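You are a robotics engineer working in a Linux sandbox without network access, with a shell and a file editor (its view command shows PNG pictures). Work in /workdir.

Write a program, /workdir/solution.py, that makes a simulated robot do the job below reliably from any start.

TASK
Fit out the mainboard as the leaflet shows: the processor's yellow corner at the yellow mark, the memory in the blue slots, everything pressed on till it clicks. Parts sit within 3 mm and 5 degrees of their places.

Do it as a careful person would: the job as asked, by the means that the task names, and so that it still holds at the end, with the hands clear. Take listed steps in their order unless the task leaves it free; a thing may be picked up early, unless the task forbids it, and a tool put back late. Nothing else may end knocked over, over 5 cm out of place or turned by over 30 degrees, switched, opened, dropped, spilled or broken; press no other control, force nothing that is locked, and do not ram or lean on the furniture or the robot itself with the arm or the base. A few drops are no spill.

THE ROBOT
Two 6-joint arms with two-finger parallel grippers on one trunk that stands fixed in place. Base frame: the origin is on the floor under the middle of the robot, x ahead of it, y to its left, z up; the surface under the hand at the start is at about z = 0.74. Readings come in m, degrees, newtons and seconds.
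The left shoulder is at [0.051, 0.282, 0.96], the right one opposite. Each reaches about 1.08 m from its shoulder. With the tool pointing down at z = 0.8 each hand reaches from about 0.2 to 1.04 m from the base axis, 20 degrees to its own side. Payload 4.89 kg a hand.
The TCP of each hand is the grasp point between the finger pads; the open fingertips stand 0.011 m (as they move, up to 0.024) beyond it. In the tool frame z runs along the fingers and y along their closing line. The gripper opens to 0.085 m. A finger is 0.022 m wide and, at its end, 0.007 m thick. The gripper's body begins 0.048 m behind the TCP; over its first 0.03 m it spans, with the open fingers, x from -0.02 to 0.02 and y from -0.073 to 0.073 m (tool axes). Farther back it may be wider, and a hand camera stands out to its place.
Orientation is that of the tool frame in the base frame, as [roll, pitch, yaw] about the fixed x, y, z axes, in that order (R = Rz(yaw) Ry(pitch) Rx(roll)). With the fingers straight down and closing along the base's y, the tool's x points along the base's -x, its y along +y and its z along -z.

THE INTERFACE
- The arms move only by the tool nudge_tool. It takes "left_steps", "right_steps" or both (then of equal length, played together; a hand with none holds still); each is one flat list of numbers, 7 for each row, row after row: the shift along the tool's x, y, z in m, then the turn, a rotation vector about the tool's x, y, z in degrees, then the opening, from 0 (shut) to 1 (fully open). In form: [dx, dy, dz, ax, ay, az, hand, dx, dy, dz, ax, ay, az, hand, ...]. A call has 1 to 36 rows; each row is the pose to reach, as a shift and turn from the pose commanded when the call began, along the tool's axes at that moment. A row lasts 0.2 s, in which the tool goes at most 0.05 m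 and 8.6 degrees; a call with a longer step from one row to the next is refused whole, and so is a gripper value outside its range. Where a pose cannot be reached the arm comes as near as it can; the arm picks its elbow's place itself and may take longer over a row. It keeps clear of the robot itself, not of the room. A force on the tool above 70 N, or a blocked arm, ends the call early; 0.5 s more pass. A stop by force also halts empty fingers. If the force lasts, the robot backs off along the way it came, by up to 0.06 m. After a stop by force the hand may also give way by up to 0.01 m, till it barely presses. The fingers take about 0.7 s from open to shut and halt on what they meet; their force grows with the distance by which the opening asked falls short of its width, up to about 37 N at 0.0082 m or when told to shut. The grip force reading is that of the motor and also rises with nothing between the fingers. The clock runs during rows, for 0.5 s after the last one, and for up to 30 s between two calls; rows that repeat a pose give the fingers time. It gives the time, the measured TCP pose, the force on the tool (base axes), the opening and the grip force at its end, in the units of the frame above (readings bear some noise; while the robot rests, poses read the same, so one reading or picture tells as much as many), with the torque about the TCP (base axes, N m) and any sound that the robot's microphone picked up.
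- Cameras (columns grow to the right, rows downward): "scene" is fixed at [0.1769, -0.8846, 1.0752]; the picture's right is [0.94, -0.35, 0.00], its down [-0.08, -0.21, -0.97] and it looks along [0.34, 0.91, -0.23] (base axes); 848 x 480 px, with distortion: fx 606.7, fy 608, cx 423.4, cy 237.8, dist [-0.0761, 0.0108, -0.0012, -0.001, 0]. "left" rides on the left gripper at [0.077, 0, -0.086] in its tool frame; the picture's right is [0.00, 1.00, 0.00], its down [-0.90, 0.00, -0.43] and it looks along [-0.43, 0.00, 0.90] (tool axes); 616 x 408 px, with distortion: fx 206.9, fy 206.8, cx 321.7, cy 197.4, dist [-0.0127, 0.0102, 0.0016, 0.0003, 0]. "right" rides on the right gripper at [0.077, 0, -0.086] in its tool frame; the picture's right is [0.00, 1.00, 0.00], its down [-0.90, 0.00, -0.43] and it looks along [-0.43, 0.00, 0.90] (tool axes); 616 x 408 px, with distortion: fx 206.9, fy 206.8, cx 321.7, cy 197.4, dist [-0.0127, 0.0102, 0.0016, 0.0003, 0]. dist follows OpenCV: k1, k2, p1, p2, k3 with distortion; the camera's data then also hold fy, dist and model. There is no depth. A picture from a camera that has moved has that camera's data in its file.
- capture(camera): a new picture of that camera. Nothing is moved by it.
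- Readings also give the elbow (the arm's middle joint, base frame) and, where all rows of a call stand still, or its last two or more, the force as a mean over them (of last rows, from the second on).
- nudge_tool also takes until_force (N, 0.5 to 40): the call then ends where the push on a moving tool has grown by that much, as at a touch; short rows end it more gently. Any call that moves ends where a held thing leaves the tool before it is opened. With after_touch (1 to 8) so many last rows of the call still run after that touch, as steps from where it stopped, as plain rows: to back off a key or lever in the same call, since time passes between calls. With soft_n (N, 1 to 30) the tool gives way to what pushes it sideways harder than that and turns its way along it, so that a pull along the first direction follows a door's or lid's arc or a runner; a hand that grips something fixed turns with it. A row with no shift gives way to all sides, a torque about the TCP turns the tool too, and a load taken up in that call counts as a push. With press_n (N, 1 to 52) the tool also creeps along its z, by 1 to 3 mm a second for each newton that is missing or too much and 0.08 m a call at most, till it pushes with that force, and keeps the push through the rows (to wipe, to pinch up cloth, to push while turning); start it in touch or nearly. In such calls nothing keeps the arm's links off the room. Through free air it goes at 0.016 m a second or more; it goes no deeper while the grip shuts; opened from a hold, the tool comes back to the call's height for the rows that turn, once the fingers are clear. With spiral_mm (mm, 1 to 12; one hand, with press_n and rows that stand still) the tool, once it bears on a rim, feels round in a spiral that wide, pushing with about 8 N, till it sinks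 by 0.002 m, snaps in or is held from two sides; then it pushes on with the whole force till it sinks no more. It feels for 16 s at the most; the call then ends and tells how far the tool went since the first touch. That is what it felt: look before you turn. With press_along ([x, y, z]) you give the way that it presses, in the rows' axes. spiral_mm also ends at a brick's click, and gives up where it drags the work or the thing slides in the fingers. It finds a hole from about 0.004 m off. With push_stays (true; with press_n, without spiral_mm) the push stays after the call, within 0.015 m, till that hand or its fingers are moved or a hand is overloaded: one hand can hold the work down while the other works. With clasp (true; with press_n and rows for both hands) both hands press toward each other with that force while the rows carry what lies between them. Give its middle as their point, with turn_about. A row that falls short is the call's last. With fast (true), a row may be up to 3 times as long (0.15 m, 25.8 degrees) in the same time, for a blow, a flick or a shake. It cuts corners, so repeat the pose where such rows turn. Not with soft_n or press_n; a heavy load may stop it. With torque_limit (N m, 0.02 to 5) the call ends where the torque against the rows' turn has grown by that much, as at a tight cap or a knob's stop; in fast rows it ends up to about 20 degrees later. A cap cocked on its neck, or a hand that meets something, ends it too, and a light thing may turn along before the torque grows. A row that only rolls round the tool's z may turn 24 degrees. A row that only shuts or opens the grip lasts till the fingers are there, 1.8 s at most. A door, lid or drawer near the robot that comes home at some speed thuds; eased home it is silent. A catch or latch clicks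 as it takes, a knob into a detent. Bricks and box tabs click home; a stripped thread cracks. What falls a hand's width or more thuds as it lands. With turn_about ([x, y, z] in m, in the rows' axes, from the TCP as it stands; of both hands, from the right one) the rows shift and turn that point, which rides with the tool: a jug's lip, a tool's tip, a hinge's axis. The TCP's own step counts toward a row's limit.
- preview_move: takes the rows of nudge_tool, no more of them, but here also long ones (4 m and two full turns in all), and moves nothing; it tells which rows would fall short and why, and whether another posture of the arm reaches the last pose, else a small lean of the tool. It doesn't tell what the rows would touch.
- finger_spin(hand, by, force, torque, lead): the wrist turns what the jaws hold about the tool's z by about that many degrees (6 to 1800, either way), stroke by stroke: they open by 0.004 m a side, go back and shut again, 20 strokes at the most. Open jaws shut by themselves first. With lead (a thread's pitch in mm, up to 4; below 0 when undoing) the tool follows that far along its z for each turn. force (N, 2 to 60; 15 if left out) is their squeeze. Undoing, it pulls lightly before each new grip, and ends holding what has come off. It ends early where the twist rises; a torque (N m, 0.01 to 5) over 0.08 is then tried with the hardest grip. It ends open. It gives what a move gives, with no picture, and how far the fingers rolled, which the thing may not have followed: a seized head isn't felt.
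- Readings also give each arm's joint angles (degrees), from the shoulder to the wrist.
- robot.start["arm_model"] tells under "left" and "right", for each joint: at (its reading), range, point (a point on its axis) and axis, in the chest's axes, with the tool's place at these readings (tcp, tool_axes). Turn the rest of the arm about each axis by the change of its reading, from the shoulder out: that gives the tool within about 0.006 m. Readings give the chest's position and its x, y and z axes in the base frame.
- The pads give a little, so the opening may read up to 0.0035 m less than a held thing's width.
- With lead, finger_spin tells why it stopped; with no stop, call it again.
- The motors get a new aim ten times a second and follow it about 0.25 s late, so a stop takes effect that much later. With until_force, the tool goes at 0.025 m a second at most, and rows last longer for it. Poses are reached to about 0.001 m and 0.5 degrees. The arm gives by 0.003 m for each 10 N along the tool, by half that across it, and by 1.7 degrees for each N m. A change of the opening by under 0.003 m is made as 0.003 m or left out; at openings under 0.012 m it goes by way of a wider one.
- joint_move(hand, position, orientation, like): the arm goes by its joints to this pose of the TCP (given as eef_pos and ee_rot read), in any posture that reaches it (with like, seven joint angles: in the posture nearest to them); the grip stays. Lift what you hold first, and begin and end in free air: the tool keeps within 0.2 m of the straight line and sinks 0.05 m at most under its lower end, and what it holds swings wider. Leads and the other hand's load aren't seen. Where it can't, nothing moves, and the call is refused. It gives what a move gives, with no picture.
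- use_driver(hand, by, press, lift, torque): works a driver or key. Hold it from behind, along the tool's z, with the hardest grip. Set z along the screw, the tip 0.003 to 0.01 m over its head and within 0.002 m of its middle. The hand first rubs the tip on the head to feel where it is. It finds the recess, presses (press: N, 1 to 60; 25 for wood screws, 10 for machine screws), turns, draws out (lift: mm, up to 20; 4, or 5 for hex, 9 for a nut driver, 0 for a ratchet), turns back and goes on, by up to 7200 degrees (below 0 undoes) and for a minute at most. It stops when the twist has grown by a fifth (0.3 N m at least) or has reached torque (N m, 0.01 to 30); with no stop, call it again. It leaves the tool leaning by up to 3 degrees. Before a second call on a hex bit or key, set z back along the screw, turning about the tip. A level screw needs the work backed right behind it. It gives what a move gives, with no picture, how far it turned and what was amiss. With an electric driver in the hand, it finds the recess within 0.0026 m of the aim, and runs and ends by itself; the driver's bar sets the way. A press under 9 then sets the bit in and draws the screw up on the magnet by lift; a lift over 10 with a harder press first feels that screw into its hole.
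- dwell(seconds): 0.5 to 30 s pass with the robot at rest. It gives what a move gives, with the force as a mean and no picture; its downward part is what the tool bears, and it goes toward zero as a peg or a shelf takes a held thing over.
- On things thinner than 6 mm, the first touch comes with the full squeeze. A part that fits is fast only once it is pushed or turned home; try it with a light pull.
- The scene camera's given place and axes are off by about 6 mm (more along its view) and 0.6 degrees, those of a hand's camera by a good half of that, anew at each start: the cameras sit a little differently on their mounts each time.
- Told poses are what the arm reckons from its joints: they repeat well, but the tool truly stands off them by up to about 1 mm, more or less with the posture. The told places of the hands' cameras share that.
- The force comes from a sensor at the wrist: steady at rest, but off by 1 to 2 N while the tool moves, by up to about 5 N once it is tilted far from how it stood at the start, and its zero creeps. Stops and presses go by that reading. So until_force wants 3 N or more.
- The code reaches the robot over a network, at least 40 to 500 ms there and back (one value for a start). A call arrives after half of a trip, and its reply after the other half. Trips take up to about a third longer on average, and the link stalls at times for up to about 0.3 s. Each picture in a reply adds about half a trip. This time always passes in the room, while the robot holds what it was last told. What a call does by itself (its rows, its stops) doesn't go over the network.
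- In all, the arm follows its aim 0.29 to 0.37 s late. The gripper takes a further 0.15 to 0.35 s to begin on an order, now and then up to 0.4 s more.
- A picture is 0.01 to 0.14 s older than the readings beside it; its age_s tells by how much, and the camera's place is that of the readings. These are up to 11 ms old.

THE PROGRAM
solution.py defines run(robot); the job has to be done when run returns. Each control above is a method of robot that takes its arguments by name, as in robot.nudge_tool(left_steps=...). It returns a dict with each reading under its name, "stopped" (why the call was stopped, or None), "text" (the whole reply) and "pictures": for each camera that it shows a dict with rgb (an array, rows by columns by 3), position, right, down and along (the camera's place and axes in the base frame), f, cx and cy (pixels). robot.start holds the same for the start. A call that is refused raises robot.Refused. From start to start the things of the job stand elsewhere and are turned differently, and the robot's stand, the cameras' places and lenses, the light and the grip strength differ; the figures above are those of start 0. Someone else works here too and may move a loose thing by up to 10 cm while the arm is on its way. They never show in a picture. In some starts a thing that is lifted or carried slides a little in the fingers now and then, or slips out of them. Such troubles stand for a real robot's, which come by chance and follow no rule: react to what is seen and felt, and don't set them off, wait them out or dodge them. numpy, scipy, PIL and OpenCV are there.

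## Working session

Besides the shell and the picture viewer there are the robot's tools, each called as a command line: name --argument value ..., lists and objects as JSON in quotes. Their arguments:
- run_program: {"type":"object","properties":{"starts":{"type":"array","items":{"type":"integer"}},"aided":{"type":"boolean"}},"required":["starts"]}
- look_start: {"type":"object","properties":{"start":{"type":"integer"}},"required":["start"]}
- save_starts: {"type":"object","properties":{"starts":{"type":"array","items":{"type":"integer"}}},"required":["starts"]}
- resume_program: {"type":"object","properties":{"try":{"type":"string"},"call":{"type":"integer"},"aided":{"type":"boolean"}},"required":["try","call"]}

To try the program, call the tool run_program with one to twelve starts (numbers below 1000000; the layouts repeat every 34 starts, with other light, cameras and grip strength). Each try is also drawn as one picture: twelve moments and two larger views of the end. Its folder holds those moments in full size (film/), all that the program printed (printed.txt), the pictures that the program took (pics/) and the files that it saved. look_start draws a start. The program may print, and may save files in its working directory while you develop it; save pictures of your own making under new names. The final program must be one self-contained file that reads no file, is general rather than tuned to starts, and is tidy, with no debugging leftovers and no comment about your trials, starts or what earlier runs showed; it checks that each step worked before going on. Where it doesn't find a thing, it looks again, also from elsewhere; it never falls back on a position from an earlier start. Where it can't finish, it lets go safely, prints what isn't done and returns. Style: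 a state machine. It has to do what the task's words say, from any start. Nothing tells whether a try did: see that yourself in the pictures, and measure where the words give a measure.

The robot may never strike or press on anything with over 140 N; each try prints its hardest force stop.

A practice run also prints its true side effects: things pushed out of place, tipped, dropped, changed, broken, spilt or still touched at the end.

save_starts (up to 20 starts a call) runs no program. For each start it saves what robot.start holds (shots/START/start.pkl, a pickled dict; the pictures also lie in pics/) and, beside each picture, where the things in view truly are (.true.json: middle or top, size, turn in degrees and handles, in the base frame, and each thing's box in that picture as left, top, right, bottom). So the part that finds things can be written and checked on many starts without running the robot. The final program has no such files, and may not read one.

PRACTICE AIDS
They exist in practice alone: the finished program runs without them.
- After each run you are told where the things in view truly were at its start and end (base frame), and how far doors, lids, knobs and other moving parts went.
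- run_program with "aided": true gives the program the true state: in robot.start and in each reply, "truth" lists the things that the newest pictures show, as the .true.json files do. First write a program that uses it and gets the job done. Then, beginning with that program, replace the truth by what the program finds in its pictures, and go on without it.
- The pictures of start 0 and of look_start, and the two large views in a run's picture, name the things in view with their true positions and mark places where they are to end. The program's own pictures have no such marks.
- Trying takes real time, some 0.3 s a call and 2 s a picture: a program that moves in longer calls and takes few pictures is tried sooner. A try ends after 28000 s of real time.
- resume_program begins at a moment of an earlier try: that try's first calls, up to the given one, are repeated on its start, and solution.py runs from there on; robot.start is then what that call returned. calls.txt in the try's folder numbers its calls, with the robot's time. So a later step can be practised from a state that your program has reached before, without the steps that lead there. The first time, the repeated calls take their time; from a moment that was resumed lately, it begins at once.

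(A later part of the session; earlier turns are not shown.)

run_program --starts '[2,3,4,7,8,10]' --aided true

```text
start 2: the program ran to its end; ended at 439 s after 208 calls; force stops 0; side effects: none; picture: runs/008_start2/film.png
truly, at the start (base frame, m): processor middle [0.463, -0.199, 0.756], turned -90.0 degrees; processor heat sink middle [0.575, -0.191, 0.758], turned 123.0 degrees; coin cell middle [0.459, -0.262, 0.756], turned -89.0 degrees; push pin middle [0.573, -0.325, 0.762], turned -90.0 degrees; push pin middle [0.613, -0.325, 0.762], turned -90.0 degrees; push pin middle [0.653, -0.325, 0.762], turned -90.0 degrees; push pin middle [0.693, -0.325, 0.762], turned -90.0 degrees; cooler fan middle [0.789, -0.209, 0.747], turned -115.0 degrees; memory stick middle [0.673, 0.319, 0.76], turned -90.0 degrees; memory stick middle [0.673, 0.283, 0.76], turned -90.0 degrees; memory stick middle [0.673, 0.247, 0.76], turned -90.0 degrees; memory stick middle [0.673, 0.211, 0.76], turned -90.0 degrees; red video card middle [0.524, 0.273, 0.784], turned -90.0 degrees; blue network card middle [0.466, 0.285, 0.784], turned -90.0 degrees; security module middle [0.468, 0.197, 0.757], turned -90.0 degrees; narrow heat sink middle [0.405, 0.137, 0.752], turned -113.0 degrees
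truly, at the end (base frame, m): processor middle [0.648, 0.01, 0.765], turned -90.0 degrees; processor heat sink middle [0.648, 0.01, 0.786], turned 90.0 degrees; coin cell middle [0.513, -0.003, 0.767], turned -76.0 degrees; push pin middle [0.611, -0.027, 0.779], turned -45.0 degrees; push pin middle [0.611, 0.048, 0.778], turned -135.0 degrees; push pin middle [0.686, -0.027, 0.778], turned -136.0 degrees; push pin middle [0.686, 0.048, 0.779], turned -46.0 degrees; cooler fan middle [0.648, 0.01, 0.806], turned -90.0 degrees; memory stick middle [0.655, 0.082, 0.778], turned -90.0 degrees; memory stick middle [0.655, 0.101, 0.778], turned -90.0 degrees; memory stick middle [0.655, -0.062, 0.778], turned -90.0 degrees; memory stick middle [0.655, -0.081, 0.778], turned -90.0 degrees; red video card middle [0.557, 0.058, 0.803], turned -90.0 degrees; blue network card middle [0.515, 0.092, 0.803], turned -90.0 degrees; security module middle [0.509, 0.028, 0.776], turned -90.0 degrees; narrow heat sink middle [0.717, 0.037, 0.774], turned 90.0 degrees
he commanded pose now lies on the row's line, as far along as the tool got ['heard: snap', "stopped in row 13 (left hand): the force on the tool changed by as much as was asked; the commanded pose now lies on the row's line, as far along as the tool got"]
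  IN 407.0 press blue network card [14.6 -6.3 24.6] yaw 0 tilt 0 w 0.0016 20.5 at [-98.  82. 804.]
  IN 408.8 open blue network card [16.  -5.9 25.4] yaw 0 tilt 0 w 0.014 0.0 at [-98.  82. 803.]
  IN 412.0 done blue network card [ 16.   -5.2 136.9] yaw 360 tilt 0 w 0.014 0.1 at [-98.  82. 803.]
===== red video card
 left t 413.8 p [0.5235 0.2577 0.9391] err [-1.5 -0.3 -0.9] [-0.3  0.1  0.2] f [-0.8 -1.   0.7] m [ 0.16 -0.11  0.  ] w 0.0299 0.1 None []
  IN 418.9 shut red video card [14.9 -0.5 30.2] yaw 0 tilt 1 w 0.0127 26.9 at [-88. 263. 784.]
  IN 420.7 lift red video card [15.  -0.5 30.2] yaw 0 tilt 1 w 0.0127 26.8 at [-88. 263. 804.]
  IN 422.7 high red video card [15.2 -0.4 30.1] yaw 0 tilt 1 w 0.0127 26.6 at [-88. 263. 909.]
  IN 425.5 carry red video card [15.1 -0.3 30.3] yaw 0 tilt 1 w 0.0127 26.6 at [-56.  47. 909.]
  IN 427.4 over red video card [14.8 -0.7 30.5] yaw 0 tilt 1 w 0.0127 26.9 at [-56.  47. 822.]
 left t 431.1 p [0.5577 0.0426 0.835 ] err [0.7 0.2 5.9] [ 0.1 -0.  -0.2] f [ 0.4 -0.3  1.2] m [ 0.16 -0.02  0.02] w 0.0127 27.1 stopped in row 15 (left hand): the force on the tool changed by as much as was asked; the commanded pose now lies on the row's line, as far along as the tool got ["stopped in row 15 (left hand): the force on the tool changed by as much as was asked; the commanded pose now lies on the row's line, as far along as the tool got"]
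  IN 431.1 touch red video card [15.3 -0.8 30. ] yaw 0 tilt 1 w 0.0127 27.1 at [-56.  48. 805.]
 left t 434.0 p [0.5575 0.0431 0.8337] err [ 0.5  0.7 25.6] [-0.1 -0.1  0.1] f [-0.1  0.2  1.7] m [0.1  0.05 0.  ] w 0.0127 26.8 stopped in row 11 (left hand): the force on the tool changed by as much as was asked; the commanded pose now lies on the row's line, as far along as the tool got ['heard: snap', "stopped in row 11 (left hand): the force on the tool changed by as much as was asked; the commanded pose now lies on the row's line, as far along as the tool got"]
  IN 434.0 press red video card [14.9 -0.6 30.7] yaw 0 tilt 0 w 0.0127 26.8 at [-56.  48. 803.]
  IN 435.4 open red video card [14.9 -0.6 30.7] yaw 0 tilt 0 w 0.0239 0.1 at [-56.  48. 803.]
  IN 438.6 done red video card [ 15.5   0.5 136. ] yaw 0 tilt 0 w 0.0239 0.0 at [-56.  48. 803.]

start 3: the program ran to its end; ended at 427 s after 208 calls; force stops 0; side effects: none; picture: runs/008_start3/film.png
truly, at the start (base frame, m): processor middle [0.456, -0.148, 0.756], turned -87.0 degrees; processor heat sink middle [0.571, -0.14, 0.758], turned 65.0 degrees; coin cell middle [0.463, -0.209, 0.756], turned -90.0 degrees; push pin middle [0.573, -0.275, 0.762], turned -90.0 degrees; push pin middle [0.613, -0.275, 0.762], turned -90.0 degrees; push pin middle [0.653, -0.275, 0.762], turned -90.0 degrees; push pin middle [0.693, -0.275, 0.762], turned -90.0 degrees; cooler fan middle [0.706, -0.168, 0.747], turned 77.0 degrees; memory stick middle [0.673, 0.369, 0.76], turned -90.0 degrees; memory stick middle [0.673, 0.333, 0.76], turned -90.0 degrees; memory stick middle [0.673, 0.297, 0.76], turned -90.0 degrees; memory stick middle [0.673, 0.261, 0.76], turned -90.0 degrees; red video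 card middle [0.524, 0.323, 0.784], turned -90.0 degrees; blue network card middle [0.466, 0.335, 0.784], turned -90.0 degrees; security module middle [0.468, 0.247, 0.757], turned -90.0 degrees; narrow heat sink middle [0.441, 0.078, 0.752], turned -36.0 degrees
truly, at the end (base frame, m): processor heat sink middle [0.648, 0.06, 0.787], turned 90.0 degrees; coin cell middle [0.513, 0.038, 0.766], turned -91.0 degrees; push pin middle [0.611, 0.023, 0.783], turned -36.0 degrees; push pin middle [0.603, 0.106, 0.785], turned 21.0 degrees; push pin middle [0.685, 0.023, 0.784], turned -136.0 degrees; cooler fan middle [0.649, 0.06, 0.808], turned 90.0 degrees; memory stick middle [0.655, 0.132, 0.778], turned -90.0 degrees; memory stick middle [0.655, 0.151, 0.778], turned -90.0 degrees; memory stick middle [0.655, -0.012, 0.778], turned -90.0 degrees; memory stick middle [0.673, 0.263, 0.763], turned -90.0 degrees; red video card middle [0.557, 0.108, 0.803], turned -90.0 degrees; blue network card middle [0.515, 0.142, 0.803], turned -90.0 degrees; security module middle [0.509, 0.078, 0.776], turned -90.0 degrees; narrow heat sink middle [0.717, 0.087, 0.774], turned -90.0 degrees; narrow heat sink middle [0.433, 0.151, 0.752], turned -45.0 degrees; square heat sink middle [0.478, -0.291, 0.748], turned 13.0 degrees
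-0.13  0.02] w 0.0015 23.9 stopped in row 10 (left hand): the force on the tool changed by as much as was asked; the commanded pose now lies on the row's line, as far along as the tool got ['heard: snap', "stopped in row 10 (left hand): the force on the tool changed by as much as was asked; the commanded pose now lies on the row's line, as far along as the tool got"]
  IN 396.5 press blue network card [15.4 -6.1 24.5] yaw 360 tilt 0 w 0.0015 23.9 at [-98.  82. 804.]
  IN 397.9 open blue network card [15.4 -6.1 25.5] yaw 360 tilt 0 w 0.0139 0.0 at [-98.  82. 803.]
  IN 401.0 done blue network card [ 16.3  -6.  136.8] yaw 360 tilt 0 w 0.0139 0.0 at [-98.  82. 803.]
===== red video card
  IN 407.8 shut red video card [15.3 -1.1 31.3] yaw 360 tilt 1 w 0.0127 30.7 at [-89. 263. 784.]
  IN 409.6 lift red video card [15.1 -0.2 30.7] yaw 360 tilt 1 w 0.0127 30.7 at [-88. 263. 804.]
  IN 411.6 high red video card [15.1 -0.2 30.6] yaw 360 tilt 1 w 0.0127 30.5 at [-88. 263. 910.]
  IN 414.1 carry red video card [15.1 -0.7 30.6] yaw 360 tilt 1 w 0.0127 31.4 at [-57.  47. 909.]
  IN 415.9 over red video card [15.2 -0.2 30.9] yaw 360 tilt 1 w 0.0127 30.9 at [-56.  47. 822.]
 left t 419.1 p [0.5576 0.0921 0.8378] err [ 0.6 -0.3  8.7] [0.3 0.  0.1] f [-0.2  0.6 -1.3] m [-0.01 -0.17  0.01] w 0.0127 30.7 stopped in row 13 (left hand): the force on the tool changed by as much as was asked; the commanded pose now lies on the row's line, as far along as the tool got ["stopped in row 13 (left hand): the force on the tool changed by as much as was asked; the commanded pose now lies on the row's line, as far along as the tool got"]
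  IN 419.1 touch red video card [15.7 -0.6 30.9] yaw 360 tilt 0 w 0.0127 30.7 at [-56.  48. 807.]
 left t 422.2 p [0.5574 0.0925 0.8345] err [ 0.4  0.1 26.4] [-0.1 -0.2 -0. ] f [-1.3  0.7  1.7] m [ 0.   -0.26  0.03] w 0.0127 30.6 stopped in row 13 (left hand): the force on the tool changed by as much as was asked; the commanded pose now lies on the row's line, as far along as the tool got ['heard: snap', "stopped in row 13 (left hand): the force on the tool changed by as much as was asked; the commanded pose now lies on the row's line, as far along as the tool got"]
  IN 422.2 press red video card [15.4 -0.5 30.6] yaw 360 tilt 0 w 0.0127 30.6 at [-56.  48. 804.]
  IN 423.6 open red video card [15.9  0.3 31.5] yaw 360 tilt 0 w 0.0239 0.0 at [-56.  48. 803.]
  IN 426.7 done red video card [ 15.6   1.  136.2] yaw 0 tilt 0 w 0.0239 0.0 at [-56.  48. 803.]

start 4: the program ran to its end; ended at 446 s after 208 calls; force stops 0; side effects: none; picture: runs/008_start4/film.png
truly, at the start (base frame, m): processor middle [0.412, -0.149, 0.756], turned -84.0 degrees; processor heat sink middle [0.572, -0.141, 0.758], turned 101.0 degrees; coin cell middle [0.413, -0.209, 0.756], turned -90.0 degrees; push pin middle [0.523, -0.275, 0.762], turned -90.0 degrees; push pin middle [0.563, -0.275, 0.762], turned -90.0 degrees; push pin middle [0.603, -0.275, 0.762], turned -90.0 degrees; push pin middle [0.643, -0.275, 0.762], turned -90.0 degrees; cooler fan middle [0.735, -0.249, 0.747], turned 143.0 degrees; memory stick middle [0.623, 0.369, 0.76], turned -90.0 degrees; memory stick middle [0.623, 0.333, 0.76], turned -90.0 degrees; memory stick middle [0.623, 0.297, 0.76], turned -90.0 degrees; memory stick middle [0.623, 0.261, 0.76], turned -90.0 degrees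; red video card middle [0.474, 0.323, 0.784], turned -90.0 degrees; blue network card middle [0.416, 0.335, 0.784], turned -90.0 degrees; security module middle [0.418, 0.247, 0.757], turned -90.0 degrees; narrow heat sink middle [0.364, 0.217, 0.752], turned 117.0 degrees
truly, at the end (base frame, m): processor middle [0.598, 0.06, 0.765], turned -90.0 degrees; processor heat sink middle [0.574, -0.148, 0.758], turned 100.0 degrees; coin cell middle [0.463, 0.038, 0.766], turned -91.0 degrees; push pin middle [0.561, 0.023, 0.778], turned -40.0 degrees; push pin middle [0.561, 0.098, 0.777], turned -161.0 degrees; push pin middle [0.64, 0.018, 0.787], turned -136.0 degrees; push pin middle [0.636, 0.098, 0.777], turned -45.0 degrees; cooler fan middle [0.598, 0.061, 0.775], turned 180.0 degrees; memory stick middle [0.605, 0.132, 0.778], turned -90.0 degrees; memory stick middle [0.605, 0.151, 0.778], turned -90.0 degrees; memory stick middle [0.605, -0.012, 0.778], turned -90.0 degrees; memory stick middle [0.605, -0.03, 0.778], turned -90.0 degrees; red video card middle [0.507, 0.108, 0.803], turned -90.0 degrees; blue network card middle [0.465, 0.142, 0.803], turned -90.0 degrees; security module middle [0.407, 0.247, 0.755], turned -90.0 degrees; narrow heat sink middle [0.667, 0.087, 0.774], turned 90.0 degrees
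.6] m [0.13 0.   0.02] w 0.0016 24.6 stopped in row 10 (left hand): the force on the tool changed by as much as was asked; the commanded pose now lies on the row's line, as far along as the tool got ['heard: snap', "stopped in row 10 (left hand): the force on the tool changed by as much as was asked; the commanded pose now lies on the row's line, as far along as the tool got"]
  IN 414.4 press blue network card [14.6 -6.3 25.6] yaw 0 tilt 0 w 0.0016 24.6 at [-98.  82. 803.]
  IN 415.8 open blue network card [14.6 -6.3 25.6] yaw 0 tilt 0 w 0.014 0.1 at [-98.  82. 803.]
  IN 419.0 done blue network card [ 15.1  -5.7 137.4] yaw 360 tilt 0 w 0.014 0.1 at [-98.  82. 803.]
===== red video card
  IN 426.2 shut red video card [14.8 -0.3 30. ] yaw 360 tilt 0 w 0.0127 30.2 at [-89. 263. 784.]
  IN 428.0 lift red video card [15.  -0.9 30.2] yaw 360 tilt 0 w 0.0127 30.8 at [-90. 263. 804.]
  IN 430.1 high red video card [14.8 -0.  30.7] yaw 360 tilt 0 w 0.0127 30.7 at [-89. 263. 909.]
  IN 432.7 carry red video card [14.2 -0.7 30.5] yaw 360 tilt 0 w 0.0127 30.7 at [-57.  47. 909.]
  IN 434.5 over red video card [14.8 -0.4 30. ] yaw 360 tilt 0 w 0.0127 31.0 at [-57.  47. 823.]
 left t 438.4 p [0.507  0.0926 0.835 ] err [0.  0.2 5.9] [0.1 0.  0.1] f [ 0.6 -0.1  0.6] m [0.06 0.05 0.01] w 0.0127 30.8 stopped in row 16 (left hand): the force on the tool changed by as much as was asked; the commanded pose now lies on the row's line, as far along as the tool got ["stopped in row 16 (left hand): the force on the tool changed by as much as was asked; the commanded pose now lies on the row's line, as far along as the tool got"]
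  IN 438.4 touch red video card [15.3  0.  30. ] yaw 360 tilt 0 w 0.0127 30.8 at [-56.  48. 805.]
 left t 441.2 p [0.5074 0.0932 0.8336] err [ 0.4  0.8 25.5] [ 0.  -0.3 -0. ] f [-0.3 -0.1  1.8] m [ 0.02 -0.12  0.  ] w 0.0127 30.0 stopped in row 11 (left hand): the force on the tool changed by as much as was asked; the commanded pose now lies on the row's line, as far along as the tool got ['heard: snap', "stopped in row 11 (left hand): the force on the tool changed by as much as was asked; the commanded pose now lies on the row's line, as far along as the tool got"]
  IN 441.2 press red video card [14.7 -0.5 30.6] yaw 360 tilt 0 w 0.0127 30.0 at [-56.  48. 803.]
  IN 442.6 open red video card [14.8 -0.4 30.6] yaw 360 tilt 0 w 0.0239 0.0 at [-56.  48. 803.]
  IN 445.9 done red video card [ 15.1   0.9 136.8] yaw 360 tilt 0 w 0.0239 0.0 at [-56.  48. 803.]

start 7: the program ran to its end; ended at 456 s after 208 calls; force stops 0; side effects: none; picture: runs/008_start7/film.png
truly, at the start (base frame, m): processor middle [0.412, -0.149, 0.756], turned -88.0 degrees; processor heat sink middle [0.564, -0.155, 0.758], turned 4.0 degrees; coin cell middle [0.413, -0.209, 0.756], turned -90.0 degrees; push pin middle [0.523, -0.275, 0.762], turned -90.0 degrees; push pin middle [0.563, -0.275, 0.762], turned -90.0 degrees; push pin middle [0.603, -0.275, 0.762], turned -90.0 degrees; push pin middle [0.643, -0.275, 0.762], turned -90.0 degrees; cooler fan middle [0.418, -0.303, 0.747], turned 133.0 degrees; memory stick middle [0.623, 0.369, 0.76], turned -90.0 degrees; memory stick middle [0.623, 0.333, 0.76], turned -90.0 degrees; memory stick middle [0.623, 0.297, 0.76], turned -90.0 degrees; memory stick middle [0.623, 0.261, 0.76], turned -90.0 degrees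; red video card middle [0.474, 0.323, 0.784], turned -90.0 degrees; blue network card middle [0.416, 0.335, 0.784], turned -90.0 degrees; security module middle [0.418, 0.247, 0.757], turned -90.0 degrees; narrow heat sink middle [0.363, 0.255, 0.752], turned 62.0 degrees
truly, at the end (base frame, m): processor middle [0.598, 0.06, 0.765], turned -90.0 degrees; processor heat sink middle [0.598, 0.06, 0.786], turned 90.0 degrees; coin cell middle [0.463, 0.038, 0.766], turned -92.0 degrees; push pin middle [0.561, 0.023, 0.778], turned -46.0 degrees; push pin middle [0.561, 0.097, 0.778], turned -135.0 degrees; push pin middle [0.636, 0.023, 0.778], turned -135.0 degrees; push pin middle [0.636, 0.097, 0.779], turned -46.0 degrees; cooler fan middle [0.6, 0.059, 0.811], turned 91.0 degrees; memory stick middle [0.605, 0.132, 0.778], turned -90.0 degrees; memory stick middle [0.605, 0.151, 0.778], turned -90.0 degrees; memory stick middle [0.609, -0.012, 0.784], turned -90.0 degrees; memory stick middle [0.605, -0.031, 0.778], turned -90.0 degrees; red video card middle [0.507, 0.108, 0.803], turned -90.0 degrees; blue network card middle [0.465, 0.142, 0.803], turned -90.0 degrees; security module middle [0.459, 0.078, 0.776], turned -90.0 degrees; narrow heat sink middle [0.667, 0.087, 0.774], turned -90.0 degrees
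 0.] f [ 0.  -0.8  2.1] m [0.19 0.   0.01] w 0.0016 28.4 stopped in row 10 (left hand): the force on the tool changed by as much as was asked; the commanded pose now lies on the row's line, as far along as the tool got ['heard: snap', "stopped in row 10 (left hand): the force on the tool changed by as much as was asked; the commanded pose now lies on the row's line, as far along as the tool got"]
  IN 423.1 press blue network card [15.3 -6.4 24.8] yaw 0 tilt 0 w 0.0016 28.4 at [-98.  82. 803.]
  IN 424.6 open blue network card [16.2 -6.4 24.9] yaw 0 tilt 0 w 0.014 0.2 at [-98.  82. 803.]
  IN 428.1 done blue network card [ 16.6  -4.9 137.5] yaw 0 tilt 0 w 0.014 0.0 at [-98.  82. 803.]
===== red video card
  IN 435.4 shut red video card [15.5 -0.8 30.5] yaw 0 tilt 1 w 0.0128 34.8 at [-90. 263. 784.]
  IN 437.3 lift red video card [15.5 -0.5 30.9] yaw 0 tilt 1 w 0.0128 34.6 at [-90. 263. 803.]
  IN 439.4 high red video card [15.7 -0.5 30.1] yaw 0 tilt 1 w 0.0128 34.8 at [-90. 263. 910.]
  IN 442.1 carry red video card [15.9 -1.  30.6] yaw 0 tilt 1 w 0.0128 35.5 at [-58.  47. 909.]
  IN 444.0 over red video card [15.2 -0.4 30.8] yaw 0 tilt 1 w 0.0128 34.9 at [-57.  47. 822.]
 left t 447.4 p [0.5068 0.0921 0.8374] err [-0.2 -0.3  8.3] [-0.2  0.1 -0. ] f [ 0.7 -0.3  0. ] m [ 0.16 -0.01  0.02] w 0.0128 34.8 stopped in row 13 (left hand): the force on the tool changed by as much as was asked; the commanded pose now lies on the row's line, as far along as the tool got ["stopped in row 13 (left hand): the force on the tool changed by as much as was asked; the commanded pose now lies on the row's line, as far along as the tool got"]
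  IN 447.4 touch red video card [16.  -0.7 30.3] yaw 0 tilt 1 w 0.0128 34.8 at [-57.  48. 807.]
 left t 450.7 p [0.5075 0.0925 0.8339] err [ 0.5  0.1 25.8] [0. 0. 0.] f [1.4 2.3 0.7] m [ 0.13 -0.06  0.02] w 0.0128 34.9 stopped in row 13 (left hand): the force on the tool changed by as much as was asked; the commanded pose now lies on the row's line, as far along as the tool got ['heard: snap', "stopped in row 13 (left hand): the force on the tool changed by as much as was asked; the commanded pose now lies on the row's line, as far along as the tool got"]
  IN 450.7 press red video card [15.6 -0.4 29.8] yaw 0 tilt 0 w 0.0128 34.9 at [-56.  48. 804.]
  IN 452.2 open red video card [16.2  0.7 30.9] yaw 0 tilt 0 w 0.024 0.0 at [-56.  48. 803.]
  IN 455.6 done red video card [ 16.3   1.2 137.2] yaw 360 tilt 0 w 0.024 0.0 at [-56.  48. 803.]

start 8: the program ran to its end; ended at 508 s after 208 calls; force stops 0; side effects: none; picture: runs/008_start8/film.png
truly, at the start (base frame, m): processor middle [0.408, -0.204, 0.756], turned -79.0 degrees; processor heat sink middle [0.52, -0.197, 0.758], turned -91.0 degrees; coin cell middle [0.412, -0.256, 0.756], turned -86.0 degrees; push pin middle [0.523, -0.325, 0.762], turned -90.0 degrees; push pin middle [0.563, -0.325, 0.762], turned -90.0 degrees; push pin middle [0.603, -0.325, 0.762], turned -90.0 degrees; push pin middle [0.643, -0.325, 0.762], turned -90.0 degrees; cooler fan middle [0.632, -0.186, 0.747], turned 163.0 degrees; memory stick middle [0.623, 0.319, 0.76], turned -90.0 degrees; memory stick middle [0.623, 0.283, 0.76], turned -90.0 degrees; memory stick middle [0.623, 0.247, 0.76], turned -90.0 degrees; memory stick middle [0.623, 0.211, 0.76], turned -90.0 degrees; red video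 card middle [0.474, 0.273, 0.784], turned -90.0 degrees; blue network card middle [0.416, 0.285, 0.784], turned -90.0 degrees; security module middle [0.418, 0.197, 0.757], turned -90.0 degrees; narrow heat sink middle [0.386, -0.016, 0.752], turned 40.0 degrees
truly, at the end (base frame, m): processor middle [0.598, 0.01, 0.765], turned -90.0 degrees; processor heat sink middle [0.513, -0.252, 0.758], turned -98.0 degrees; coin cell middle [0.463, -0.012, 0.766], turned -81.0 degrees; push pin middle [0.561, -0.027, 0.778], turned -44.0 degrees; push pin middle [0.561, 0.048, 0.777], turned -135.0 degrees; push pin middle [0.636, -0.027, 0.777], turned -135.0 degrees; push pin middle [0.636, 0.048, 0.777], turned -45.0 degrees; cooler fan middle [0.598, 0.01, 0.775], turned 179.0 degrees; memory stick middle [0.605, 0.083, 0.778], turned -90.0 degrees; memory stick middle [0.605, 0.102, 0.778], turned -90.0 degrees; memory stick middle [0.605, -0.062, 0.778], turned -90.0 degrees; memory stick middle [0.605, -0.081, 0.778], turned -90.0 degrees; red video card middle [0.507, 0.058, 0.803], turned -90.0 degrees; blue network card middle [0.465, 0.092, 0.803], turned -90.0 degrees; security module middle [0.459, 0.028, 0.776], turned -90.0 degrees; narrow heat sink middle [0.667, 0.037, 0.774], turned -90.0 degrees
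0.03 -0.15  0.  ] w 0.0015 26.2 stopped in row 10 (left hand): the force on the tool changed by as much as was asked; the commanded pose now lies on the row's line, as far along as the tool got ['heard: snap', "stopped in row 10 (left hand): the force on the tool changed by as much as was asked; the commanded pose now lies on the row's line, as far along as the tool got"]
  IN 471.4 press blue network card [14.5 -6.  27. ] yaw 360 tilt 0 w 0.0015 26.2 at [-98.  82. 803.]
  IN 473.1 open blue network card [14.2 -6.8 26.9] yaw 360 tilt 0 w 0.014 0.1 at [-98.  82. 803.]
  IN 477.0 done blue network card [ 15.7  -6.7 136.6] yaw 360 tilt 0 w 0.014 0.0 at [-98.  82. 803.]
===== red video card
  IN 485.4 shut red video card [15.3 -0.6 30.7] yaw 360 tilt 1 w 0.0127 33.1 at [-88. 263. 784.]
  IN 487.5 lift red video card [15.  -0.9 30.5] yaw 360 tilt 1 w 0.0127 33.0 at [-88. 263. 804.]
  IN 489.8 high red video card [15.2 -0.8 30.8] yaw 360 tilt 1 w 0.0127 33.4 at [-88. 263. 909.]
  IN 492.7 carry red video card [15.1 -0.6 30.9] yaw 360 tilt 1 w 0.0127 33.1 at [-56.  47. 909.]
  IN 494.9 over red video card [15.1 -1.1 30.7] yaw 360 tilt 1 w 0.0127 32.6 at [-56.  47. 822.]
 left t 499.1 p [0.5076 0.0423 0.8353] err [ 0.6 -0.1  6.2] [ 0.1 -0.3  0.1] f [-0.6  0.4  0.5] m [-0.04 -0.1  -0.01] w 0.0127 32.8 stopped in row 16 (left hand): the force on the tool changed by as much as was asked; the commanded pose now lies on the row's line, as far along as the tool got ["stopped in row 16 (left hand): the force on the tool changed by as much as was asked; the commanded pose now lies on the row's line, as far along as the tool got"]
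  IN 499.1 touch red video card [15.6 -0.7 30.3] yaw 360 tilt 0 w 0.0127 32.8 at [-56.  48. 805.]
 left t 502.3 p [0.5074 0.0426 0.8341] err [ 0.4  0.2 26. ] [-0.   0.  -0.1] f [-1.3 -0.4  1.5] m [ 0.07 -0.09 -0.06] w 0.0127 32.7 stopped in row 11 (left hand): the force on the tool changed by as much as was asked; the commanded pose now lies on the row's line, as far along as the tool got ['heard: snap', "stopped in row 11 (left hand): the force on the tool changed by as much as was asked; the commanded pose now lies on the row's line, as far along as the tool got"]
  IN 502.3 press red video card [15.3 -0.6 31.1] yaw 0 tilt 0 w 0.0127 32.7 at [-56.  48. 803.]
  IN 503.9 open red video card [15.3 -0.6 31.1] yaw 0 tilt 0 w 0.024 0.0 at [-56.  48. 803.]
  IN 507.7 done red video card [ 16.1   0.2 137. ] yaw 0 tilt 0 w 0.024 0.0 at [-56.  48. 803.]

start 10: the program ran to its end; ended at 423 s after 208 calls; force stops 0; side effects: none; picture: runs/008_start10/film.png
truly, at the start (base frame, m): processor middle [0.413, -0.199, 0.756], turned -90.0 degrees; processor heat sink middle [0.518, -0.184, 0.758], turned -103.0 degrees; coin cell middle [0.413, -0.259, 0.756], turned -90.0 degrees; push pin middle [0.523, -0.325, 0.762], turned -90.0 degrees; push pin middle [0.563, -0.325, 0.762], turned -90.0 degrees; push pin middle [0.603, -0.325, 0.762], turned -90.0 degrees; push pin middle [0.643, -0.325, 0.762], turned -90.0 degrees; cooler fan middle [0.721, -0.195, 0.747], turned 80.0 degrees; memory stick middle [0.623, 0.319, 0.76], turned -90.0 degrees; memory stick middle [0.623, 0.283, 0.76], turned -90.0 degrees; memory stick middle [0.623, 0.247, 0.76], turned -90.0 degrees; memory stick middle [0.623, 0.211, 0.76], turned -90.0 degrees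; red video card middle [0.474, 0.273, 0.784], turned -90.0 degrees; blue network card middle [0.416, 0.285, 0.784], turned -90.0 degrees; security module middle [0.418, 0.197, 0.757], turned -90.0 degrees; narrow heat sink middle [0.4, 0.112, 0.752], turned -137.0 degrees
truly, at the end (base frame, m): processor middle [0.598, 0.01, 0.765], turned -90.0 degrees; processor heat sink middle [0.598, 0.011, 0.786], turned -90.0 degrees; coin cell middle [0.463, -0.012, 0.766], turned -90.0 degrees; push pin middle [0.561, -0.027, 0.778], turned -46.0 degrees; push pin middle [0.561, 0.048, 0.778], turned -135.0 degrees; push pin middle [0.636, -0.027, 0.779], turned -135.0 degrees; push pin middle [0.636, 0.048, 0.779], turned -45.0 degrees; cooler fan middle [0.666, -0.239, 0.747], turned 68.0 degrees; memory stick middle [0.605, 0.082, 0.778], turned -90.0 degrees; memory stick middle [0.605, 0.101, 0.778], turned -90.0 degrees; memory stick middle [0.605, -0.062, 0.778], turned -90.0 degrees; memory stick middle [0.605, -0.081, 0.778], turned -90.0 degrees; red video card middle [0.507, 0.058, 0.803], turned -90.0 degrees; blue network card middle [0.465, 0.092, 0.803], turned -90.0 degrees; security module middle [0.459, 0.028, 0.776], turned -90.0 degrees; narrow heat sink middle [0.667, 0.037, 0.774], turned 90.0 degrees
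s on the row's line, as far along as the tool got ['heard: snap', "stopped in row 10 (left hand): the force on the tool changed by as much as was asked; the commanded pose now lies on the row's line, as far along as the tool got"]
  IN 391.9 press blue network card [14.2 -6.1 25.9] yaw 0 tilt 0 w 0.0016 20.3 at [-98.  82. 803.]
  IN 393.2 open blue network card [14.3 -6.1 25.9] yaw 0 tilt 0 w 0.014 0.1 at [-98.  82. 803.]
  IN 396.3 done blue network card [ 16.3  -5.8 136.9] yaw 360 tilt 0 w 0.014 0.1 at [-98.  82. 803.]
===== red video card
  IN 403.2 shut red video card [15.7 -0.6 30.4] yaw 360 tilt 1 w 0.0127 26.5 at [-90. 263. 784.]
  IN 404.9 lift red video card [15.8 -0.6 30.7] yaw 360 tilt 1 w 0.0127 27.0 at [-90. 263. 804.]
 left t 406.9 p [0.4732 0.2574 0.9403] err [-1.8 -0.6  0.3] [-0.1 -0.1  0.2] f [ 0.   0.2 -0.4] m [-0.05  0.01 -0.02] w 0.0127 26.6 None []
  IN 406.9 high red video card [15.7 -0.2 30.3] yaw 360 tilt 1 w 0.0127 26.6 at [-90. 263. 910.]
  IN 409.4 carry red video card [15.8 -0.5 29.9] yaw 360 tilt 1 w 0.0127 27.2 at [-56.  48. 909.]
  IN 411.1 over red video card [16.1 -0.5 30.6] yaw 360 tilt 1 w 0.0127 26.7 at [-56.  49. 822.]
 left t 414.1 p [0.5075 0.0431 0.8394] err [ 0.5  0.7 10.3] [ 0.1 -0.1  0.2] f [-0.1  0.1 -0.6] m [-0.03 -0.01  0.01] w 0.0127 27.3 stopped in row 12 (left hand): the force on the tool changed by as much as was asked; the commanded pose now lies on the row's line, as far along as the tool got ["stopped in row 12 (left hand): the force on the tool changed by as much as was asked; the commanded pose now lies on the row's line, as far along as the tool got"]
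  IN 414.1 touch red video card [15.8 -0.5 30.4] yaw 360 tilt 1 w 0.0127 27.3 at [-56.  49. 809.]
 left t 417.2 p [0.5076 0.0423 0.8339] err [ 0.6 -0.1 25.8] [-0.1 -0.  -0.1] f [ 0.  -3.   1.9] m [-0.09  0.05  0.  ] w 0.0127 26.7 stopped in row 13 (left hand): the force on the tool changed by as much as was asked; the commanded pose now lies on the row's line, as far along as the tool got ['heard: snap', "stopped in row 13 (left hand): the force on the tool changed by as much as was asked; the commanded pose now lies on the row's line, as far along as the tool got"]
  IN 417.2 press red video card [15.7 -0.6 30.9] yaw 360 tilt 0 w 0.0127 26.7 at [-56.  48. 803.]
  IN 419.4 open red video card [15.7 -0.5 30.8] yaw 360 tilt 0 w 0.0241 0.0 at [-56.  48. 803.]
  IN 422.6 done red video card [ 14.5  -0.6 136.6] yaw 360 tilt 0 w 0.0241 0.0 at [-56.  48. 803.]
```

```bash
cd /workdir; ls; ls runs; cat solution.py
```

```text
dev
pics
runs
shots
solution.py
start0
002_start1
004_start0
005_start23
006_start24
007_start24
008_start10
008_start2
008_start3
008_start4
008_start7
008_start8
import numpy as np, cv2, time
from scipy.spatial.transform import Rotation as Rot
np.set_printoptions(precision=4,suppress=True,linewidth=200)
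DOWN=np.diag([-1.,1,-1])
def Rz(a): return Rot.from_euler('z',a,degrees=True).as_matrix()
def Ry(a): return Rot.from_euler('y',a,degrees=True).as_matrix()
def Rx(a): return Rot.from_euler('x',a,degrees=True).as_matrix()
CAM=np.array([0.077,0,-0.086])
def tip(w): return 0.011+np.sqrt(.0575**2-(w/2-.0055)**2)-.044
def extra(r): return [l for l in r['text'].split('\n') if not l.startswith(('left_','right_','chest','time','left joints','right joints'))]
class Arm:
    def __init__(s,robot,name):
        s.robot=robot;s.name=name;s.take(robot.start);s.cp,s.cR=s.p.copy(),s.R.copy();s.g=min(1,s.w/0.085)
    def take(s,r):
        s.r=r;n=s.name
        s.p=np.array(r[n+'_eef_pos']);s.R=Rot.from_euler('xyz',r[n+'_ee_rot'],degrees=True).as_matrix()
        s.f=np.array(r[n+'_contact_force']);s.w=r[n+'_grip_width'];s.m=np.array(r[n+'_moment'])
    def go(s,p=None,R=None,g=None,step=0.04,hold=0,say='',**kw):
        p=s.cp if p is None else np.array(p,float);R=s.cR if R is None else R
        if g is not None: s.g=g
        d=s.cR.T@(p-s.cp);a=Rot.from_matrix(s.cR.T@R).as_rotvec(degrees=True)
        n=int(min(34,max(1,np.ceil(np.linalg.norm(d)/step),np.ceil(np.linalg.norm(a)/8))))
        rows=[]
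        for i in list(range(1,n+1))+[n]*hold: rows+=[*(d*i/n),*(a*i/n),s.g]
        r=s.robot.nudge_tool(**{s.name+'_steps':[float(x) for x in rows]},**kw)
        s.take(r);s.cp,s.cR=p,R
        e=(s.p-p)*1000;ea=Rot.from_matrix(s.R@R.T).as_rotvec(degrees=True)
        bad=r['stopped'] or np.abs(e).max()>1.5 or np.abs(ea).max()>0.8
        if bad or say or extra(r): print(say,s.name,'t',r['time'],'p',s.p,'err',np.round(e,1),np.round(ea,1),'f',s.f,'m',s.m,'w',s.w,r[s.name+'_gripper_force'],r['stopped'],extra(r))
        if bad or 'press_n' in kw: s.cp,s.cR=s.p.copy(),s.R.copy()
        return r
    def cam(s,c,R):
        s.go(np.array(c)-R@CAM,R,hold=1)
        return s.shot()
    def shot(s): return s.robot.capture(camera=s.name)
def run(robot):
    T0=robot.start['truth']
    c=[t for t in T0 if t['name']=='red video card'][0]['centre']
    O=np.array([c[0]+0.089,c[1]-0.2626,0]);ZB=0.7596
    A=Arm(robot,'right');B=Arm(robot,'left')
    last={'T':T0}
    def P(x,y,z): return O+np.array([x/1e3,y/1e3,z])
    def near(n,p):
        T=[t for t in last['T'] if t['name']==n]
        return min(T,key=lambda t:np.linalg.norm(np.array(t['centre'])-p)) if T else None
    def go(H,n,tag,*a,**k):
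        r=H.go(*a,**k);old=last['T'];last['T']=r['truth']
        for t in r['truth']:
            same=[u for u in old if u['name']==t['name']]
            if same and np.linalg.norm(np.array(t['centre'])-H.p)>0.07 and min(np.linalg.norm(np.subtract(u['centre'],t['centre'])) for u in same)>0.003: print('MOVED',r['time'],tag,t['name'],(np.array(t['centre'])-O)*1e3,t['yaw'],t['tilt'])
        t=near(n,H.p)
        if t: print('  IN',r['time'],tag,n,np.round(H.R.T@(np.array(t['centre'])-H.p)*1e3,1),'yaw',round((t['yaw']-np.degrees(np.arctan2(-H.R[0,1],H.R[1,1])))%360),'tilt',t['tilt'],'w',H.w,r[H.name+'_gripper_force'],'at',np.round((np.array(t['centre'])-O)*1e3))
    def job(H,n,src,off,zt,yaw,w,op,x,y,zt2,yaw2,op2,Z=0.88,sym=None,press=28):
        print('=====',n)
        for k in range(2):
            t=near(n,P(*src,0.75))
            if t is None or t['tilt']>5: return
            p=np.array(t['centre'])+[off[0]/1e3,off[1]/1e3,0]
            if sym: yaw=(t['yaw']+90+yaw2+sym/2)%sym-sym/2
            go(H,'','to',[p[0],p[1],Z if k==0 else zt+0.06],Rz(yaw)@DOWN,g=min(1,op/85))
        go(H,'','down',[p[0],p[1],zt+tip(w/1e3)],until_force=5)
        go(H,n,'shut',g=0)
        go(H,n,'lift',H.cp+[0,0,0.02],step=0.005);go(H,n,'high',[p[0],p[1],Z],step=0.02)
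        R=Rz(yaw2)@DOWN;z=ZB+zt2+tip(w/1e3)
        go(H,n,'carry',P(x,y,Z),R,step=0.025);go(H,n,'over',P(x,y,z+0.02),step=0.02)
        go(H,n,'touch',P(x,y,z-0.004),step=0.0015,until_force=4)
        if press: go(H,n,'press',P(x,y,z-0.025),step=0.0015,until_force=press)
        go(H,n,'open',g=min(1,op2/85));go(H,'','up',H.cp+[0,0,0.02],step=0.005);go(H,n,'done',P(x,y,Z),R)
    B.go([0.5,0.5,1.05],DOWN)
    job(A,'processor',(0,0),(0,0),0.7525,0,37.5,55,35,0,0.0015,0,46,sym=360,press=0)
    job(A,'processor heat sink',(0,0),(0,0),0.752,0,60,85,35,0,0.0195,0,75,sym=180,press=10)
    for i,(sx,sy) in enumerate([(1,1),(1,-1),(-1,1),(-1,-1)]):
        job(A,'push pin',(80-40*i,-336),(0,0),0.768,0,12,30,35+37.5*sx,37.5*sy,0.024,45*sx*sy,20)
    job(A,'cooler fan',(0,0),(0,0),0.743,0,60,80,35,0,0.0405,0,75,sym=90)
    job(A,'coin cell',(0,0),(0,0),0.7535,0,20,32,-100,-22,0.0025,0,26,press=0)
    A.go([0.5,-0.5,1.05],DOWN)
    job(B,'narrow heat sink',(0,0),(0,0),0.753,0,14,26,104,27,0.016,-90,20,sym=180)
    for i,y in enumerate([-91,-72,91,72]):
        job(B,'memory stick',(60,200+36*i),(0,0),0.7675,0,1.3,16,42,y,0.026,0,5)
    job(B,'security module',(0,0),(0,0),0.760,-90,4,16,-104,18,0.019,-90,12,0.9)
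    job(B,'blue network card',(0,0),(7,-15),0.785,-90,2,18,-92,66,0.044,-90,14,0.94)
    job(B,'red video card',(0,0),(1,-15),0.790,-90,14,30,-56,32,0.049,-90,24,0.94)
```

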